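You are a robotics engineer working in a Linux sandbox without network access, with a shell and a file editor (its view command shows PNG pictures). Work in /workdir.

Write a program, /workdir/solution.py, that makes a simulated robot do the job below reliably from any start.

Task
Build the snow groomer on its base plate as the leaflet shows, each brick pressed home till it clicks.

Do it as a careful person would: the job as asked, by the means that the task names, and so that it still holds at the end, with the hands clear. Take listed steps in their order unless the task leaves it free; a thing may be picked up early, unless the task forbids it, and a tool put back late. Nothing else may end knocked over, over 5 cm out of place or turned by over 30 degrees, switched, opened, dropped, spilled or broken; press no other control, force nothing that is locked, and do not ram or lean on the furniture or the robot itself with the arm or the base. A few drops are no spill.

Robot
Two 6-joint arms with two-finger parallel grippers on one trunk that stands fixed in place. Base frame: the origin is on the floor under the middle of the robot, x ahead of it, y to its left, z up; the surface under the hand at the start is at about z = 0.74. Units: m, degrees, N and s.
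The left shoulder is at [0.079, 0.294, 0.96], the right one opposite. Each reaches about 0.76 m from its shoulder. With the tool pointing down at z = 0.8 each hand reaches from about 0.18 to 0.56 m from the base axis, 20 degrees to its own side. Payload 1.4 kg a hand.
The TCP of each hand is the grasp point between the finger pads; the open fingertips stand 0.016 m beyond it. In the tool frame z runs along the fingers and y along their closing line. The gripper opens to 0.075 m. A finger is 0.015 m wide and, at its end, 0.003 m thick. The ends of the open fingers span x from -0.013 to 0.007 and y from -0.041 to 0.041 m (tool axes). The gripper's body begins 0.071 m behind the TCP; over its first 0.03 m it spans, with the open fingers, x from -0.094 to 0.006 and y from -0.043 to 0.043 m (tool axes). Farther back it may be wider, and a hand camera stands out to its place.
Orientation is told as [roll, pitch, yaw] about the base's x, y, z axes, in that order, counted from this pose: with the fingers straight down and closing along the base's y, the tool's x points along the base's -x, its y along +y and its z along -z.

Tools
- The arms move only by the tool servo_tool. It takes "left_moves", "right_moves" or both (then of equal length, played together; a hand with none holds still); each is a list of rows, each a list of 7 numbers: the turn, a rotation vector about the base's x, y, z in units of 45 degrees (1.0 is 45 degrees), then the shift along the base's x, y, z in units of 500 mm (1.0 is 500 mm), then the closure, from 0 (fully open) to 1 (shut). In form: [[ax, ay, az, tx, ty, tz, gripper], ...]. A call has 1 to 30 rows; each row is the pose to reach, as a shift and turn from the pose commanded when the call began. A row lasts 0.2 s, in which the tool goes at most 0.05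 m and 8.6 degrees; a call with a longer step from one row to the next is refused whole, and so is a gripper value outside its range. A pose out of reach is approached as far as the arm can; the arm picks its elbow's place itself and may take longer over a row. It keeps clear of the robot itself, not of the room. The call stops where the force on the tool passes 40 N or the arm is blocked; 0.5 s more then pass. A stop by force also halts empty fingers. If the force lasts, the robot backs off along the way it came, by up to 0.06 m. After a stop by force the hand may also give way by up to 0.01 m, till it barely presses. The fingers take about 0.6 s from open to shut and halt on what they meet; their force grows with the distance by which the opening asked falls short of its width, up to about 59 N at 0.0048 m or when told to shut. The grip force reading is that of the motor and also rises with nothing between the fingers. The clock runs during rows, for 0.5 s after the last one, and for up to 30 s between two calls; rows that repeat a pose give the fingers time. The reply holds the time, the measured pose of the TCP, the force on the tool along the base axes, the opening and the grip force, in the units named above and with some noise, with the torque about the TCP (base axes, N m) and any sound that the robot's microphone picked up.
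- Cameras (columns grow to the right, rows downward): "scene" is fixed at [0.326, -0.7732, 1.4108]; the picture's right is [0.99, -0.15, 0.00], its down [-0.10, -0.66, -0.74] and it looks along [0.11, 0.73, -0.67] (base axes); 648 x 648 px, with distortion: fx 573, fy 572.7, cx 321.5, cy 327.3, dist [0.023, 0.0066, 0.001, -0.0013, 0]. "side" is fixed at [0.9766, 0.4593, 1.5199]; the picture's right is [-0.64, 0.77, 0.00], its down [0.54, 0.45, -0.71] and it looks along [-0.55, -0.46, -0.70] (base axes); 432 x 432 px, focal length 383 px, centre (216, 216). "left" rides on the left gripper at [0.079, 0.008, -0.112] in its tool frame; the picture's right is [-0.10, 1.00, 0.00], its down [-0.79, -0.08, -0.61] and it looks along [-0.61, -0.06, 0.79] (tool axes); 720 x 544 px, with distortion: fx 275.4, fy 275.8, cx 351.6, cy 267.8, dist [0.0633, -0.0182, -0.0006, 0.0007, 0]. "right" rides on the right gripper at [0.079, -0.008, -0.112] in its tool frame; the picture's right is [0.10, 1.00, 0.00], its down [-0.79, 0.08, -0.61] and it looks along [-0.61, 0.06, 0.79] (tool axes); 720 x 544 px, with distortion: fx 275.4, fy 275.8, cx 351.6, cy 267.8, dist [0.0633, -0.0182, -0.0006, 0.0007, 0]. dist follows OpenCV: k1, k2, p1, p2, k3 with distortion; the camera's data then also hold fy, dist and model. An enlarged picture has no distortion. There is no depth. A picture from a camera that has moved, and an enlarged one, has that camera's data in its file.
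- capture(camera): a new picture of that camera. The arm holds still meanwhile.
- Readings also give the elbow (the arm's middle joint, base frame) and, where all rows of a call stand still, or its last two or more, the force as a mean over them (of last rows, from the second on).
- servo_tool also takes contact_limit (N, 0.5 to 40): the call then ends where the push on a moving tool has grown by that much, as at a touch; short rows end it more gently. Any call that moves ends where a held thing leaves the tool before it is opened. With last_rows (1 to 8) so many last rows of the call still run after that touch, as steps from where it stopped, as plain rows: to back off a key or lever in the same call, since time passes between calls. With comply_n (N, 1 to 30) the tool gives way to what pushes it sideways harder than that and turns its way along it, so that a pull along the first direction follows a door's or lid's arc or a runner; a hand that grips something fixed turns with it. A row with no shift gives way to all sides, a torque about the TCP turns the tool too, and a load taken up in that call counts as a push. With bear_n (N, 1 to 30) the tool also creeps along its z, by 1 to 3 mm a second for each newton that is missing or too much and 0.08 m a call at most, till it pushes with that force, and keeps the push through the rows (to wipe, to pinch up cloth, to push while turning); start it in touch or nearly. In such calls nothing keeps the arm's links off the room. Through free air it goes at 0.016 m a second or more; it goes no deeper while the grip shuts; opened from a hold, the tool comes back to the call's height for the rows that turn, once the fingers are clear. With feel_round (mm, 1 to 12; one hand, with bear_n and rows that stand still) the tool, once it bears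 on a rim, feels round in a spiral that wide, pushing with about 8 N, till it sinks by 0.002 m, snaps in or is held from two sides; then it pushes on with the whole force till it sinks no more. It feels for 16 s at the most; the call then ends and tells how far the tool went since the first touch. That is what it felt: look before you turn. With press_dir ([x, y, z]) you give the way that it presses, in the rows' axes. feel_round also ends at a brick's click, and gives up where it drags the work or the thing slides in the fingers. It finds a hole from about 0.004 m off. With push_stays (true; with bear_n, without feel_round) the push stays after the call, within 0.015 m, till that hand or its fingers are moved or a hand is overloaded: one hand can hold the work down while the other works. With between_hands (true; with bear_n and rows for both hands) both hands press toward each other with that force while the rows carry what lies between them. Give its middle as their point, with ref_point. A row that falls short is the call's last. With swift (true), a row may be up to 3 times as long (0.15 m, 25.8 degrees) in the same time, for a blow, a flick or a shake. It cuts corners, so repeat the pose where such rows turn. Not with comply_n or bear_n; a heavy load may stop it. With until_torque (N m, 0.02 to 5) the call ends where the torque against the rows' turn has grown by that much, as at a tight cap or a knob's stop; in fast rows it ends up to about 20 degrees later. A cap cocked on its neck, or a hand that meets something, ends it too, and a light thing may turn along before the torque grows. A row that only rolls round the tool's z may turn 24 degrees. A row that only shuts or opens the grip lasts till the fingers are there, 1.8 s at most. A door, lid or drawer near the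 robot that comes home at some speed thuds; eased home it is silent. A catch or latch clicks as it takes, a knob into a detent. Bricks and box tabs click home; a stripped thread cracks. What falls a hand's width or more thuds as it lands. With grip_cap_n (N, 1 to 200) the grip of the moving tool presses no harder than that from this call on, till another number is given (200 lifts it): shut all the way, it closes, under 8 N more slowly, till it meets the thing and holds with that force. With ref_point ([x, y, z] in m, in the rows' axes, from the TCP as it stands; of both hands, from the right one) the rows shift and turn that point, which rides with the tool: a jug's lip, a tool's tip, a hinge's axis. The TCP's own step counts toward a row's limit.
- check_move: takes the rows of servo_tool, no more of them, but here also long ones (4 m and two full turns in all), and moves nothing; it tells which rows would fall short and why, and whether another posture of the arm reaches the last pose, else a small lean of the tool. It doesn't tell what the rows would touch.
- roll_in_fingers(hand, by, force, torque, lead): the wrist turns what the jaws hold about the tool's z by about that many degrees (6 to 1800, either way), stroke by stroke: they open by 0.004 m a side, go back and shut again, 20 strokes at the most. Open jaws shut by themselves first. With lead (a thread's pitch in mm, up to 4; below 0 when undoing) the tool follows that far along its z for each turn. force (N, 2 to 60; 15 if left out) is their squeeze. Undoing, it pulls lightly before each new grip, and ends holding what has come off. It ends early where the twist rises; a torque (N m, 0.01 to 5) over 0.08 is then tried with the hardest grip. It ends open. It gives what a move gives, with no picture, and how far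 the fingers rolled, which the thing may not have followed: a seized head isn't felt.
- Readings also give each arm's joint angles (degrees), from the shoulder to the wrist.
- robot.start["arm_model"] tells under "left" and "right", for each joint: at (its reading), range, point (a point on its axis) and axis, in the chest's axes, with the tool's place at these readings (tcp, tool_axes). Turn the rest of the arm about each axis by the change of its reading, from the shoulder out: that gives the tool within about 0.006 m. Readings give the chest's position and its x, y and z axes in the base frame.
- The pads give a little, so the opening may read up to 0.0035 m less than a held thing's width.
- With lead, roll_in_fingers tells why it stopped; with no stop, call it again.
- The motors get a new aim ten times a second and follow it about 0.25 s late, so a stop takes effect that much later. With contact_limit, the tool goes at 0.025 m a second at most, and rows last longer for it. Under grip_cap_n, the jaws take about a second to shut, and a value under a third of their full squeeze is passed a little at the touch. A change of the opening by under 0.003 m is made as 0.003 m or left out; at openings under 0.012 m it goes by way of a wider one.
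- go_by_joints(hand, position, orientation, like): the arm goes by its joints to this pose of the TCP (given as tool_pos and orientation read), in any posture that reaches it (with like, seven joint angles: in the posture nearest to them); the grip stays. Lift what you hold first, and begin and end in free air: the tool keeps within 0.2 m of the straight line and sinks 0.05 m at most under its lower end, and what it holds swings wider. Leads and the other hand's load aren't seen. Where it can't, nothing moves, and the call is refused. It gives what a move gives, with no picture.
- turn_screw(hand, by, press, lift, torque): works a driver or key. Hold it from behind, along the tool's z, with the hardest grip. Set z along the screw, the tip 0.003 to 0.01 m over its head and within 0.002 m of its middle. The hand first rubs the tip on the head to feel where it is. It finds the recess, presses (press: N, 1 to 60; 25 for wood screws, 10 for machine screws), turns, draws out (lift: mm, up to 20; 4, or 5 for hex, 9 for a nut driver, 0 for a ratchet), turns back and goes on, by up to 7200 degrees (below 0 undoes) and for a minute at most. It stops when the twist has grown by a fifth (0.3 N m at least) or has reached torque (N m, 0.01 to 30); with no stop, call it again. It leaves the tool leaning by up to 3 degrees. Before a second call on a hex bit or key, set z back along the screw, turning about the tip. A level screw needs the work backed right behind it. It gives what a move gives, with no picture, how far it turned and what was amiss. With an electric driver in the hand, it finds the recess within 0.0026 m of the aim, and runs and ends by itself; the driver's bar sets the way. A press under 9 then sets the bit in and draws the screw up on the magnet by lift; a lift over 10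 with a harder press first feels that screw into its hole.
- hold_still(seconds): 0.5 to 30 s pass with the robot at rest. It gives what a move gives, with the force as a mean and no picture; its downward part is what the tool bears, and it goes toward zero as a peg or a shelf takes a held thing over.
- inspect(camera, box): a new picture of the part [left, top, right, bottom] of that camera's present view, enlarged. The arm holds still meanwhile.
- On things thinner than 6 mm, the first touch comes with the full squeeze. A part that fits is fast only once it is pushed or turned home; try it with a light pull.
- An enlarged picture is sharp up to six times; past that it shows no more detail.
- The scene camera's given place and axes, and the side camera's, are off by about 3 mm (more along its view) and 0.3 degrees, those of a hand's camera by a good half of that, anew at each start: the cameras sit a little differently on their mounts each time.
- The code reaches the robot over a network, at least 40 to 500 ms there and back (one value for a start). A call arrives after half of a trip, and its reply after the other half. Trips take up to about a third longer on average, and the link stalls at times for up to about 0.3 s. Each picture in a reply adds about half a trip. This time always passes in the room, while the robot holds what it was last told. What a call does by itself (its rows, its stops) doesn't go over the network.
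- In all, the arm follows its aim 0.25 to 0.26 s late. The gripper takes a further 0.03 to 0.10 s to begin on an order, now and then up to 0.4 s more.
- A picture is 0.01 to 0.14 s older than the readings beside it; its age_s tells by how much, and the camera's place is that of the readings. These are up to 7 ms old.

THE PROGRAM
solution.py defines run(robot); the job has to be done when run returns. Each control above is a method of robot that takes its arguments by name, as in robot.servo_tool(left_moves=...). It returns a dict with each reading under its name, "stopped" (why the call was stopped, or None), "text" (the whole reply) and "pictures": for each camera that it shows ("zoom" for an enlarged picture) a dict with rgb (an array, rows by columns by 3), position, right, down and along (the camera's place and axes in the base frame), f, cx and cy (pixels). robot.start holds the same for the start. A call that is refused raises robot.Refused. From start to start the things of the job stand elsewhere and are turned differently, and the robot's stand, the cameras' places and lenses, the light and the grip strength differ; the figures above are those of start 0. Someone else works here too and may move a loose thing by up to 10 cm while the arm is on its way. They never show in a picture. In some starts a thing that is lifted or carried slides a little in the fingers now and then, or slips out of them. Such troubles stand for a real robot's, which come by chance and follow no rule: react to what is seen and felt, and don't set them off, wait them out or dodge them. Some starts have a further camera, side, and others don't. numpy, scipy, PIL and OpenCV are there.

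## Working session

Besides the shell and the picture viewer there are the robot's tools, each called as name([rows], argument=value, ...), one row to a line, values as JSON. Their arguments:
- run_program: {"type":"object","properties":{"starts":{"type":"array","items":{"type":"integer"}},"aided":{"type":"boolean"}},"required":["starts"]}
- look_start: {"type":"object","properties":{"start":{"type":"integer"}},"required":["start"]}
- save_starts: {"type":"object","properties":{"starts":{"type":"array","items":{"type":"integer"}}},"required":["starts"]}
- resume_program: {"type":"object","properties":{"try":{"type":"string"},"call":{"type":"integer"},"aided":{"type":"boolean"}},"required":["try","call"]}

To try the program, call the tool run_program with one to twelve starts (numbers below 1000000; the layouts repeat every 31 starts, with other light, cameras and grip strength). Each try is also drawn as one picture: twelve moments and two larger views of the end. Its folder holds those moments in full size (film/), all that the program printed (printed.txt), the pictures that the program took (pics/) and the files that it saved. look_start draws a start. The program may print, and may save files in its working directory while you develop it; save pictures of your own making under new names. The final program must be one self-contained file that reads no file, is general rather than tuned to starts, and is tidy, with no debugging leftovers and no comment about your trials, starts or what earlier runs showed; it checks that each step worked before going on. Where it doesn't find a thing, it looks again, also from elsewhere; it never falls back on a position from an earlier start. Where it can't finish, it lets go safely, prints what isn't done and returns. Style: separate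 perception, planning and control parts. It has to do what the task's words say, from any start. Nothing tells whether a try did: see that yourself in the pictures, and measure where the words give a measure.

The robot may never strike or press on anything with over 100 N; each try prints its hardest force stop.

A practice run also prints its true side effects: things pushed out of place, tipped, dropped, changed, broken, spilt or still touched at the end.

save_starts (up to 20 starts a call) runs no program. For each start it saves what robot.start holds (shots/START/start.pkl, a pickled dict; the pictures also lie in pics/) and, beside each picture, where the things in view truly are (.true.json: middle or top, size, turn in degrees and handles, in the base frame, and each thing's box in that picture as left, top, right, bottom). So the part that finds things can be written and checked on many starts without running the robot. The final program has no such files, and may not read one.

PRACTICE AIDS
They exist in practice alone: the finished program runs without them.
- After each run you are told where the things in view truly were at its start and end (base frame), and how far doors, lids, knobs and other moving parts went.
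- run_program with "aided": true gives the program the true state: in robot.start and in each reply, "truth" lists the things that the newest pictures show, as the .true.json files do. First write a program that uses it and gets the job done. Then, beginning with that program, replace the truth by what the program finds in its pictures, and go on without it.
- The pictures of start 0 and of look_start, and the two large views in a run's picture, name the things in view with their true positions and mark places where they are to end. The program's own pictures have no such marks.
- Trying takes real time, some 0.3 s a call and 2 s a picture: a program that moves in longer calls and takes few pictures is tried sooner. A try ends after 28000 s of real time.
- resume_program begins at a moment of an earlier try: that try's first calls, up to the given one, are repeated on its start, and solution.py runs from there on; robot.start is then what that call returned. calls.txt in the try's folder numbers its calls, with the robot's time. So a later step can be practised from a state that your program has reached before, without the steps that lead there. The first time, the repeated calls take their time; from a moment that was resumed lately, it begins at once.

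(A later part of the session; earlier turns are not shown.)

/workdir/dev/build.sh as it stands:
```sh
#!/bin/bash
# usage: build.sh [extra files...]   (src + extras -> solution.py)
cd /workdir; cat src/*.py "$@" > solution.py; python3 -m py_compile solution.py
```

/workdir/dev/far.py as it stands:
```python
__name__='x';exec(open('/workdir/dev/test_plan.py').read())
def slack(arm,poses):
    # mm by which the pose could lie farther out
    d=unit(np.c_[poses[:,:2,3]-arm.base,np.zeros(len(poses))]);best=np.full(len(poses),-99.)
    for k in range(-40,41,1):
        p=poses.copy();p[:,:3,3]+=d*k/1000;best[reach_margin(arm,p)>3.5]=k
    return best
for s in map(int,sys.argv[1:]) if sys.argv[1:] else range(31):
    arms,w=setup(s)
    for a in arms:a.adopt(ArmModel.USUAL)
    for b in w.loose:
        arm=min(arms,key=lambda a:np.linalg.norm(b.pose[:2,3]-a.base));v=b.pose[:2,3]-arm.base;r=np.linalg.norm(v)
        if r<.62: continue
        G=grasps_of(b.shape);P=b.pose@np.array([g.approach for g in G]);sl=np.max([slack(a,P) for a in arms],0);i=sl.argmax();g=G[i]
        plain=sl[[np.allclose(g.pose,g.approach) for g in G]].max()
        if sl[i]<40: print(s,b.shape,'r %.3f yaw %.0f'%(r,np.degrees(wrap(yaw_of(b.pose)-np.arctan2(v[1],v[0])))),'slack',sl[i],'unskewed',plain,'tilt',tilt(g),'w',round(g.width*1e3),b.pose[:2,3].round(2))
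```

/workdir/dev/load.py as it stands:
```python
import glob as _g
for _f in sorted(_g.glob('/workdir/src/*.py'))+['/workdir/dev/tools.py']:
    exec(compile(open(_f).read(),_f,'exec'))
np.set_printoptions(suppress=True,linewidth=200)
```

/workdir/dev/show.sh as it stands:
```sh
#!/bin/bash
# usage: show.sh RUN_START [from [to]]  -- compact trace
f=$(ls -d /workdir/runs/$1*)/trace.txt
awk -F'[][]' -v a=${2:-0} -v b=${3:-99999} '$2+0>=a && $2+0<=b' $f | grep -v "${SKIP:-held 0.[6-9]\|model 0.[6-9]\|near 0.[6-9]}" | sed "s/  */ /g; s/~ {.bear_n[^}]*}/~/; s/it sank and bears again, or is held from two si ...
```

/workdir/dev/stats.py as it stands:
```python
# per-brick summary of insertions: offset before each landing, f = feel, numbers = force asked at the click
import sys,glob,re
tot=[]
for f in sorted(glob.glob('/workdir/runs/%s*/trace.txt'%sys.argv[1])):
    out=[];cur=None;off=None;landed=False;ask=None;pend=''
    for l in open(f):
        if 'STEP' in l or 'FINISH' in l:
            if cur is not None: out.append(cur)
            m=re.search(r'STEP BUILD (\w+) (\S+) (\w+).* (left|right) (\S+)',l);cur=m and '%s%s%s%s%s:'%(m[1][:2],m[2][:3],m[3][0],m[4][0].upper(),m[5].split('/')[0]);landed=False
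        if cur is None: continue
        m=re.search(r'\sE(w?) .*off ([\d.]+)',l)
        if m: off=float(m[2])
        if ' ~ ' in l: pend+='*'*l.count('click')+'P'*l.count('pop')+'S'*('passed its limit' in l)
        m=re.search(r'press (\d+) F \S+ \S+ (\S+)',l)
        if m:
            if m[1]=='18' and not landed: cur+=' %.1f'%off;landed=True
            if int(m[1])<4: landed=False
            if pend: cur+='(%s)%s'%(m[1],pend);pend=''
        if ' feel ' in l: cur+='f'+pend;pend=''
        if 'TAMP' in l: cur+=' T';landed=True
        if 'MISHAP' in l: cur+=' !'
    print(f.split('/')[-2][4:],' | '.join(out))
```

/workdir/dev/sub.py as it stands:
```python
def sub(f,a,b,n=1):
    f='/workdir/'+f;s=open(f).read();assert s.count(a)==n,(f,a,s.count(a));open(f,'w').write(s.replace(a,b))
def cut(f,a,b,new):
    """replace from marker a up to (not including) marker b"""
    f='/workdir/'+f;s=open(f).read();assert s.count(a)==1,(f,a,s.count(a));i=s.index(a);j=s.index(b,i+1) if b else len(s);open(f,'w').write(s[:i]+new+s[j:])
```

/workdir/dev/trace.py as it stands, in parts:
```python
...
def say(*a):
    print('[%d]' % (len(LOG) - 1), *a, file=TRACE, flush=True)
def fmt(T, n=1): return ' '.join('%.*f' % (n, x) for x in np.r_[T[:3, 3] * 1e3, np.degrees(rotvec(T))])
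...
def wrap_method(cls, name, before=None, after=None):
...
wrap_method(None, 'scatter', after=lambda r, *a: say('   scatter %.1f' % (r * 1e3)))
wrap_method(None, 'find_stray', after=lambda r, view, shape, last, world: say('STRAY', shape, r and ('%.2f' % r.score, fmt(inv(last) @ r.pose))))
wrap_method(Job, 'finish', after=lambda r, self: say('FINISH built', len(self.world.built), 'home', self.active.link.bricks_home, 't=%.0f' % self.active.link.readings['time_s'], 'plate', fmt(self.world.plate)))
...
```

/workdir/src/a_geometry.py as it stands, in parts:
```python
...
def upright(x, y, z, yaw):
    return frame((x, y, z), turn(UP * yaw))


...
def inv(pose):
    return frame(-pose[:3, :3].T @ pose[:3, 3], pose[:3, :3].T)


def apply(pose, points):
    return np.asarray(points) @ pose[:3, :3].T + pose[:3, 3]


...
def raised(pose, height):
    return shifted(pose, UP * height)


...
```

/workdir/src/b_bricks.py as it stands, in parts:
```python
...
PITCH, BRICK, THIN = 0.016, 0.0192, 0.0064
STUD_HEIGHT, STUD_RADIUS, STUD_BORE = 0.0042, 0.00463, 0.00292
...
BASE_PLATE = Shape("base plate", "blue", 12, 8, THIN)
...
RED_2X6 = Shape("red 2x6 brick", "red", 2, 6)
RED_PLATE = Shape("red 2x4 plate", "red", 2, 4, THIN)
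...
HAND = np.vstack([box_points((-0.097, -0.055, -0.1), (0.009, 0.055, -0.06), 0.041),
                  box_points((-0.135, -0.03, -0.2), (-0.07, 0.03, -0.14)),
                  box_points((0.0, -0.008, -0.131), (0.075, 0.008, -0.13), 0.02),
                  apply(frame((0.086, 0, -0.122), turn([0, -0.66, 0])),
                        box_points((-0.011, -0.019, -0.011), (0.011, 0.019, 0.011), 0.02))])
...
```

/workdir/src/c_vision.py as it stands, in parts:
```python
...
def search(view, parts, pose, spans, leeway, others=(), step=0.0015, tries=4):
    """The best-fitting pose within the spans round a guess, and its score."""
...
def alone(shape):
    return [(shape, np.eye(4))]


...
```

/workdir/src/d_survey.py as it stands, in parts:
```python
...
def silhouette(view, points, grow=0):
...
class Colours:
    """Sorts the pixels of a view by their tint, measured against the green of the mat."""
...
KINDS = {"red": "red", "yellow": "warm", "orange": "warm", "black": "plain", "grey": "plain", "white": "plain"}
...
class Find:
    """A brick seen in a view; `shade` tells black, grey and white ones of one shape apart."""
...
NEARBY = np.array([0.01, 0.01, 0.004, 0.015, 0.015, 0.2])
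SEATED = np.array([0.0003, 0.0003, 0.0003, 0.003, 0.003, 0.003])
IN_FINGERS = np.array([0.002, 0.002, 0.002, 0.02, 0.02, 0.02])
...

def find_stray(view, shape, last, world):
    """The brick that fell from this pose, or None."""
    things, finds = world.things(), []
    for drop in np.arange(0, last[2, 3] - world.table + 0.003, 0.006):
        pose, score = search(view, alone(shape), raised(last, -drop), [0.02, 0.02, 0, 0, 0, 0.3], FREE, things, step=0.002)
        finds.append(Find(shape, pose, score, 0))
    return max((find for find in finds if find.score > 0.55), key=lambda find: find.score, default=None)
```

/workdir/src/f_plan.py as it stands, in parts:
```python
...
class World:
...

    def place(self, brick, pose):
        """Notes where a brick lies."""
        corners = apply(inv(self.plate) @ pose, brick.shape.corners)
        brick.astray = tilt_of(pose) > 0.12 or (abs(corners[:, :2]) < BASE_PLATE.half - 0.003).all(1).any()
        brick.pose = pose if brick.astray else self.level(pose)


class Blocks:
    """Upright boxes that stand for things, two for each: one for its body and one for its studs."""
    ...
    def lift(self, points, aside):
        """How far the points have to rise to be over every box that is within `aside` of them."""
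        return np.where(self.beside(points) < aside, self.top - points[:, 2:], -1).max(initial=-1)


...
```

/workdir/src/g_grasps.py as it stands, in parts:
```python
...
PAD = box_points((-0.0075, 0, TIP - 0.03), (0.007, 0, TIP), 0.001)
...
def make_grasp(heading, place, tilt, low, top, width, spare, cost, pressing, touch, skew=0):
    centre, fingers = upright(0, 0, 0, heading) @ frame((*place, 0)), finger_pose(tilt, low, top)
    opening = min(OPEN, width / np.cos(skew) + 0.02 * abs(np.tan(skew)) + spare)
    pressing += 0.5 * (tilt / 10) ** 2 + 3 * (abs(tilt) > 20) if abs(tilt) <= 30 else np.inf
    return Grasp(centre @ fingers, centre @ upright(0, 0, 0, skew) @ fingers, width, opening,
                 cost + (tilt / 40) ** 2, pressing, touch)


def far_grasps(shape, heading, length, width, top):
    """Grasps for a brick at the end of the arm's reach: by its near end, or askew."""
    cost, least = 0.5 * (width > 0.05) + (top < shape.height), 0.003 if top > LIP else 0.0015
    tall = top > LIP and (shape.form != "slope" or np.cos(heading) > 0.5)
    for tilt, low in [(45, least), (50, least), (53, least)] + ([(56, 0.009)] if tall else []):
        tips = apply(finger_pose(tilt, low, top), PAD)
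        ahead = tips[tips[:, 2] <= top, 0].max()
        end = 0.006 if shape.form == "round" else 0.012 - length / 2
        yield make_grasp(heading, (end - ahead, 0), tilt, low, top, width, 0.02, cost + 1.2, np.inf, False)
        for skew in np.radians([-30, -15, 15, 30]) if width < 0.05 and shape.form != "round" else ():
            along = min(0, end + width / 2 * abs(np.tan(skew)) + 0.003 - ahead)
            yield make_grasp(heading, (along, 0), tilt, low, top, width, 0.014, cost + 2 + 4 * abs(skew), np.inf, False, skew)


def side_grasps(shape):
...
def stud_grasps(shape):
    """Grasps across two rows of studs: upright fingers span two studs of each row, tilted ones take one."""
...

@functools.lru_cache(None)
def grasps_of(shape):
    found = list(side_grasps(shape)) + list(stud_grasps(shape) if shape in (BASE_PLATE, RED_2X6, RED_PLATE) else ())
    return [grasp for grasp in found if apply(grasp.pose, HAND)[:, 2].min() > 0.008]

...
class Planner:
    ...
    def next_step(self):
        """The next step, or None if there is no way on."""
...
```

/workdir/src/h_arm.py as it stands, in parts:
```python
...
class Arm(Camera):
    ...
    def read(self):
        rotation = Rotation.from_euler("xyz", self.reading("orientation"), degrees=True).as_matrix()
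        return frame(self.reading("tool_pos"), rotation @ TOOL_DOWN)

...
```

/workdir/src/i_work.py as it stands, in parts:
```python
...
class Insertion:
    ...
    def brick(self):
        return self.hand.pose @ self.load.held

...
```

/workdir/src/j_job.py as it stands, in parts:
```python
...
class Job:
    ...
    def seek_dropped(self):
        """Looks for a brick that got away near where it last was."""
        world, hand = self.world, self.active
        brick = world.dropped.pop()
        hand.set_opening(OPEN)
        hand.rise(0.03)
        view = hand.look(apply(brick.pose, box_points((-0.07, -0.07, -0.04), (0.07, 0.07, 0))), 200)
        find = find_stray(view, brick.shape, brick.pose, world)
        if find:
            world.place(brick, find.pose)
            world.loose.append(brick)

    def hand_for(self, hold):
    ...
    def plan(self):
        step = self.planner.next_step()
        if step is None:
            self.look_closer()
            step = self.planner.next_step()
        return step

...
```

```bash
cd /workdir; export OMP_NUM_THREADS=1; python3 - <<'E'
exec(open('/workdir/dev/sub.py').read())
f='src/g_grasps.py'
sub(f,'''@functools.lru_cache(None)
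def grasps_of(shape):
    found = list(side_grasps(shape)) + list(stud_grasps(shape) if shape in (BASE_PLATE, RED_2X6, RED_PLATE) else ())
''','''def pinches(shape):
    """Grasps by the nearest stud alone, which reach farthest of all."""
    for heading, tilt in itertools.product(np.radians(np.arange(0, 360, 15)), (53, 57, 60)):
        stud = min(apply(upright(0, 0, 0, -heading), shape.studs)[:, :2], key=lambda stud: stud[0])
        yield make_grasp(heading, stud, tilt, shape.height, shape.height + STUD_HEIGHT, 2 * STUD_RADIUS, 0.0045, 8, np.inf, True)


@functools.lru_cache(None)
def grasps_of(shape):
    found = [] if shape is BASE_PLATE else [*side_grasps(shape), *pinches(shape)]
    found += stud_grasps(shape) if shape in (BASE_PLATE, RED_2X6, RED_PLATE) else ()
''')
E
sed -i 's/for k in range(-40,41,1)/for k in range(-40,61,1)/' dev/far.py; python3 dev/far.py; python3 - <<'E'
exec(open('/workdir/dev/load.py').read())
for t in (53,56,57,60,62,64):
    g=make_grasp(0,(0,0),t,BRICK,BRICK+STUD_HEIGHT,.009,.004,0,0,True);P=apply(g.pose,PAD);print(t,apply(g.pose,HAND)[:,2].min().round(4),P[P[:,2].argmin()].round(4))
print(len(list(side_grasps(BASE_PLATE))))
E
```

```text
6 red 2x4 slope r 0.679 yaw 154 slack 39.0 unskewed 39.0 tilt 57 w 9 [ 0.73 -0.38]
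23 black 2x2 slope r 0.707 yaw 0 slack 17.0 unskewed 17.0 tilt 56 w 32 [ 0.77 -0.32]
24 yellow 2x4 slope r 0.708 yaw -121 slack 24.0 unskewed 24.0 tilt 57 w 9 [ 0.77 -0.32]
29 yellow 1x2 brick r 0.694 yaw 81 slack 29.0 unskewed 29.0 tilt 57 w 9 [0.75 0.26]
53 0.028 [0.0009 0.     0.0192]
56 0.0192 [0.0011 0.     0.0192]
57 0.0162 [0.0012 0.     0.0192]
60 0.0074 [0.0015 0.     0.0192]
62 0.0015 [0.0021 0.     0.0192]
64 -0.0043 [0.0022 0.     0.0192]
0
```

```bash
cd /workdir; export OMP_NUM_THREADS=1; python3 - <<'E'
exec(open('/workdir/dev/sub.py').read())
f='src/g_grasps.py'
sub(f,'(53, 57, 60)','(53, 56.5, 59.5)')
sub(f,'''        yield make_grasp(heading, (end - ahead, 0), tilt, low, top, width, 0.02, cost + 1.2, np.inf, False)
''','''        yield make_grasp(heading, (end - ahead, 0), tilt, low, top, width, 0.02, cost + 1.2, np.inf, False)
        if tilt > 50 and shape.form != "round":
            yield make_grasp(heading, (end - ahead - 0.004, 0), tilt, low, top, width, 0.02, cost + 6, np.inf, False)
''')
E
python3 dev/far.py; time python3 dev/test_plan.py 24 23 6 29 19 2>&1 | cut -c1-250
```

```text
23 black 2x2 slope r 0.707 yaw 0 slack 24.0 unskewed 24.0 tilt 60 w 9 [ 0.77 -0.32]
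24 yellow 2x4 slope r 0.708 yaw -121 slack 31.0 unskewed 31.0 tilt 60 w 9 [ 0.77 -0.32]
29 yellow 1x2 brick r 0.694 yaw 81 slack 36.0 unskewed 36.0 tilt 60 w 9 [0.75 0.26]
24 t 4/10 n 27 site r 0.47 moved 0.12 51 r20 r0 r0 DRAGr30s [L20] r60 [R0] [R0] [R0] [R20] r35 [R0] l0 [R0] l40 [R0] [R10] l50 [R-10S] l0 [R-10] [R0] [R0] l0 [R0] l0 [R0]
23 t 3/7 n 23 site r 0.44 moved 0.18 -72 r0 r0 DRAGr35s [R20] [R-10] [R0] r55 [R0] [R0] [R0] l0 [R0] l0 [R0] [R-10S] r56k [R0S] [R0] [R20] [R10] [R20] l0 [R0]
6 t 3/8 n 27 site r 0.43 moved 0.05 -6 l0 DRAGr0s l0 [R20] r0 [R0] r0 [R0] r50 [R0] [R0] r40 [R0] [L20] r45 [R0] [R0] l0 r30 [R0S] r35 [R0] [R20] r53 [R10] [R10] [R0]
29 t 2/8 n 28 site r 0.43 moved 0.27 -46 r0 r10 DRAGr30s l35 [R0] r45 [R0] [R0] [R0] r30 [R0] l35 [R0] l0 [R0] l55 [R0] [R0] l35 [R0S] [R0] r50 [R0] [R0] l0 [R0] l40 [R0]
19 t 2/8 n 27 site r 0.43 moved 0.15 74 r-10 r20 DRAGr20s l45 [R0] [R0] [R0] r53k [R0] [R0] l20 [R0] l0 [R0] l0 [R0] [R20] l20 [R0S] r40 [R0] [R10] [R10] l0 [R0] l20 [R0]
real	0m42.917s
user	0m41.595s
sys	0m0.351s
```

```bash
cd /workdir; export OMP_NUM_THREADS=1; python3 - <<'E'
exec(open('/workdir/dev/sub.py').read())
f='src/g_grasps.py'
sub(f,'''        if tilt > 50 and shape.form != "round":
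            yield make_grasp(heading, (end - ahead - 0.004, 0), tilt, low, top, width, 0.02, cost + 6, np.inf, False)
''','')
E
grep -n "STRAY\|MISHAP\|STEP" runs/021_start91/trace.txt | tail -30 | cut -c1-170; grep -h "STRAY" runs/02*/trace.txt runs/019*/trace.txt | cut -c1-150; grep -l "left the tool" runs/*/trace.txt
```

```text
37:[89] STEP drag right 40/25t cost 4.9 from [ 0.686 -0.027] to [ 0.47 -0.17] t=190
43:[102] STEP relay grey 2x4 brick left 20/32 cost 5.1 from [0.517 0.111] to [0.51 0.01] t=215
47:[120] STEP BUILD grey 2x4 brick right -10/32 cost 1.1 from [0.51  0.009] to [-0.08  0.  ] t=252
63:[148] STEP relay yellow 2x4 slope right 45/64 cost 8.0 from [ 0.701 -0.39 ] to [ 0.47 -0.57] t=307
66:[155] MISHAP the right hand touched something on its way down
68:[157] STEP relay yellow 2x4 slope right 45/64 cost 8.0 from [ 0.699 -0.388] to [ 0.47 -0.57] t=325
73:[173] STEP BUILD yellow 2x4 slope right 0/64 cost 0.7 from [ 0.472 -0.568] to [0.08 0.  ] t=353
109:[213] STEP BUILD black 2x2 slope right 0/32 cost 0.2 from [ 0.499 -0.319] to [ 0.032 -0.032] t=431
130:[246] STEP BUILD black 2x2 slope right 0/32 cost 0.2 from [ 0.468 -0.473] to [0.032 0.032] t=479
164:[289] STEP relay black 2x4 brick right 30/64 cost 4.5 from [ 0.605 -0.54 ] to [ 0.51 -0.55] t=568
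169:[305] STEP BUILD black 2x4 brick right 0/32 cost 0.2 from [ 0.51  -0.551] to [-0.016 -0.032] t=594
206:[351] STEP relay black 2x4 brick left 20/32 cost 5.2 from [0.476 0.233] to [0.51 0.01] t=691
211:[371] STEP BUILD black 2x4 brick right -10/32 cost 1.0 from [0.51  0.011] to [-0.016  0.032] t=729
231:[406] STEP relay yellow 1x2 brick left 0/16 cost 4.4 from [0.421 0.212] to [0.49 0.03] t=791
236:[423] STEP BUILD yellow 1x2 brick right -10/32 cost 0.8 from [0.49  0.029] to [ 0.024 -0.032] t=825
271:[471] STEP relay yellow 1x2 brick left 55/16 cost 6.7 from [0.746 0.261] to [0.51 0.01] t=917
276:[489] STEP BUILD yellow 1x2 brick right -10/16 cost 1.0 from [0.517 0.006] to [0.024 0.032] t=957
294:[519] STEP BUILD red 2x6 brick right 0/32 cost 0.8 from [ 0.551 -0.412] to [0. 0.] t=1008
331:[567] STEP relay red 2x6 brick left 35/32 cost 8.9 from [0.579 0.424] to [ 0.53 -0.01] t=1112
336:[584] STEP BUILD red 2x6 brick right -10/25t cost 3.6 from [ 0.532 -0.011] to [-0.032  0.   ] t=1149
358:[619] STEP BUILD white 2x4 brick right 0/32 cost 0.2 from [ 0.424 -0.02 ] to [0. 0.] t=1211
375:[644] STEP relay red 2x4 plate right 50/64 cost 6.0 from [ 0.725 -0.245] to [ 0.57 -0.35] t=1251
380:[660] STEP BUILD red 2x4 plate right 0/32 cost 0.9 from [ 0.577 -0.351] to [0. 0.] t=1280
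397:[683] STEP BUILD red 2x4 slope right 0/64 cost 0.8 from [0.43  0.069] to [-0.032  0.   ] t=1318
418:[719] STEP relay grey round brick left 0/16 cost 3.4 from [0.455 0.158] to [0.41 0.07] t=1382
423:[736] STEP BUILD grey round brick right 0/16 cost 0.2 from [0.41  0.069] to [-0.024 -0.024] t=1416
451:[774] MISHAP the grey round brick isn't in its seat
452:[776] STRAY grey round brick ('0.70', '4.0 0.5 -9.0 -0.6 -0.6 -20.0')
455:[780] MISHAP no way on is seen
458:[784] MISHAP no way on is seen
[776] STRAY grey round brick ('0.70', '4.0 0.5 -9.0 -0.6 -0.6 -20.0')
[217] STRAY yellow 2x4 slope ('0.82', '1.6 0.3 0.0 -0.3 0.1 -0.3')
[444] STRAY yellow 2x4 slope ('0.70', '-1.9 0.1 -0.2 0.0 5.1 0.2')
runs/021_start70/trace.txt
```

```bash
cd /workdir; export OMP_NUM_THREADS=1; W=170 dev/show.sh 021_start91 736 790; grep -B8 -A5 "left the tool" runs/021_start70/trace.txt | cut -c1-190
```

```text
[736] STEP BUILD grey round brick right 0/16 cost 0.2 from [0.41 0.069] to [-0.024 -0.024] t=1416
[743] shut 14.8 -0.0 0.2 2.2 0.6 -0.0 -0.8
[748] Ew -1.2 -0.7 20.9 0.1 3.5 0.4 off 1.37 s 0.61 0.71 F 2.6 1.7 -0.5
[750] E -5.3 -0.9 9.6 -0.2 -0.2 -0.3 off 5.36 s 0.63 0.74 F 0.2 0.2 -1.0
[752] E -3.9 -0.4 9.9 -0.5 -0.5 -0.1 off 3.96 s 0.62 0.74 F 3.3 0.5 -0.2
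[754] E 0.2 -0.5 10.7 -0.3 -0.6 0.2 off 0.52 s 0.65 0.73 F -2.6 -1.5 0.2
[756] press 18 F 1.2 0.0 18.6 T 0.09 -0.05 -0.04
[757] press 30 F -0.1 0.8 27.2 T 0.04 -0.12 0.01
[758] E 0.3 1.3 1.3 0.1 0.1 0.3 off 1.39 s 0.65 0.74 F -0.1 0.8 27.2
[759] press 36 F -2.4 -0.8 31.6 T 0.03 -0.19 0.0
[760] ~ {} the force on the tool passed its limit at 42 N (the readings are from after the stop)
[760] press 46 F -1.4 0.0 13.9 T 0.08 -0.05 -0.03
[761] press 2 F -1.0 0.1 1.4 T -0.03 -0.02 0.02
[765] DONE short 1 q [ 17. 39. 77. 64. 89. -68.]
[765] TAMP right [-24. -24. 103.] 0/0t
[771] press 18 F 2.4 1.2 11.8 T 0.07 0.02 -0.01
[772] press 2 F 1.0 -0.4 1.0 T 0.01 -0.02 0.01
[773] short 1
[774] seat grey round brick -4.9 -0.4 -8.0 -0.4 0.0 -6.9
[774] MISHAP the grey round brick isn't in its seat
[776] STRAY grey round brick ('0.70', '4.0 0.5 -9.0 -0.6 -0.6 -20.0')
[778] found | missing 0
[780] near 0.50 -7.9 18.1 -0.2 -0.0 -0.0 -0.0
[780] MISHAP no way on is seen
[782] found | missing 0
[784] near 0.48 6.7 -14.6 -0.2 -0.1 -0.1 -0.0
[784] MISHAP no way on is seen
[785] FINISH built 13 home 13 t=1522 plate 445.8 -186.8 740.3 0.0 0.0 88.8
[785] END cpu 212 MB 496
[77]       ~ {'contact_limit': 10} contact
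[78]       ~ {'contact_limit': 18} contact
[79] MISHAP something is in the way of the red 2x6 brick
[87]    found  | missing 0
[87] STEP drag right 20/25t cost 3.9 from [ 0.57  -0.075] to [ 0.47 -0.19] t=196
[89]    model 0.79 -6.4 5.5 -1.6 0.2 0.1 -0.2
[100]    shut 24.4 1.4 -0.1 -0.6 -0.2 -0.5 -0.0
[102]    press 2 F 0.7 2.0 15.6 T -0.04 0.14 0.14
[103]       ~ {} the held thing left the tool
[103]    press 2 F 0.0 0.3 1.3 T -0.01 0.01 -0.05
[107]    model 0.76 -27.2 15.5 -4.2 0.2 -0.3 0.5
[107] STEP drag right 0/25t cost 3.5 from [ 0.505 -0.187] to [ 0.47 -0.19] t=235
[109]    model 0.84 -3.2 0.5 -6.2 -0.4 -0.3 0.1
[114]    shut 24.4 -0.8 -0.0 -0.4 -0.0 0.0 -0.2
```

```bash
cd /workdir; export OMP_NUM_THREADS=1; free -g; df -h /workdir | tail -1; du -sh runs; python3 - <<'E'
exec(open('/workdir/dev/sub.py').read())
f='src/d_survey.py'
s=open(f).read();s=s[:s.index('def find_stray')]+'''def find_strays(view, shape, last, world):
    """Where a brick that fell from this pose seems to be, best first."""
    things, finds, tinted = world.things(), [], Colours(view, world.table).kinds[KINDS[shape.colour]]
    for drop in np.arange(0, last[2, 3] - world.table + 0.003, 0.005):
        pose, score = search(view, alone(shape), raised(last, -drop), [0.024, 0.024, 0, 0, 0, 0.3], FALLEN, things, step=0.002)
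        mask = silhouette(view, apply(pose, shape.corners))
        if score > 0.5 and tinted[mask].mean() > 0.5:
            finds.append(Find(shape, pose, score, 0))
    return sorted(finds, key=lambda find: -find.score)
'''
s=s.replace('''SEATED = ''','''FALLEN = np.array([0.01, 0.01, 0.002, 0.1, 0.1, 0.2])
SEATED = ''')
open(f,'w').write(s)
f='src/f_plan.py'
sub(f,'''    def place(self, brick, pose):''','''    def bears(self, shape, pose):
        """Whether a brick with this pose would rest on the table or on something that stands there."""
        points = apply(pose, shape.points[shape.on_body])
        return -0.003 < max(Blocks(self.things()).lift(points, 1e-4), self.table - points[:, 2].min()) < 0.007

    def place(self, brick, pose):''')
f='src/j_job.py'
sub(f,'''        find = find_stray(view, brick.shape, brick.pose, world)
        if find:
            world.place(brick, find.pose)
            world.loose.append(brick)
''','''        for find in find_strays(view, brick.shape, brick.pose, world):
            if world.bears(brick.shape, find.pose):
                world.place(brick, find.pose)
                world.loose.append(brick)
                return
''')
sub(f,'''            step = self.planner.next_step()
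        return step
''','''            step = self.planner.next_step()
        if step is None:
            self.world.loose[:] = [brick for brick in self.world.loose if not brick.astray]
        return step
''')
f='dev/trace.py'
sub(f,'''wrap_method(None, 'find_stray', after=lambda r, view, shape, last, world: say('STRAY', shape, r and ('%.2f' % r.score, fmt(inv(last) @ r.pose))))''','''wrap_method(None, 'find_strays', after=lambda r, view, shape, last, world: say('STRAY', shape, [('%.2f' % x.score, fmt(inv(last) @ x.pose), world.bears(shape, x.pose)) for x in r[:4]]))''')
E
dev/build.sh dev/trace.py; python3 dev/stats.py 023
```

```text
               total        used        free      shared  buff/cache   available
Mem:               3           0           3           0           0           3
Swap:              0           0           0
/dev/vda        252G  2.9G   79G   4% /
1.1G	runs
start70 grroubR-20: ! | grroubR20: ! ! !
start71 grroubR0: ! | grroubR0: 1.0f 2.6f(18)* | ye1x2bR0: 1.6f(46)S T(18)* | ye1x2bR20: 2.6f(46)S(2)**P
start81 grroubR-10: 0.1f*(2)P(2)* | ye1x2bR0: 1.1(18)* | ye1x2bR0: 0.9(18)*
start91 grroubR-10: 1.3f(36)*(9)P(2)*P T(2)* | ye1x2bR0: 3.4f(18)* | ye1x2bR0: 1.1f 0.9(18)*
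```

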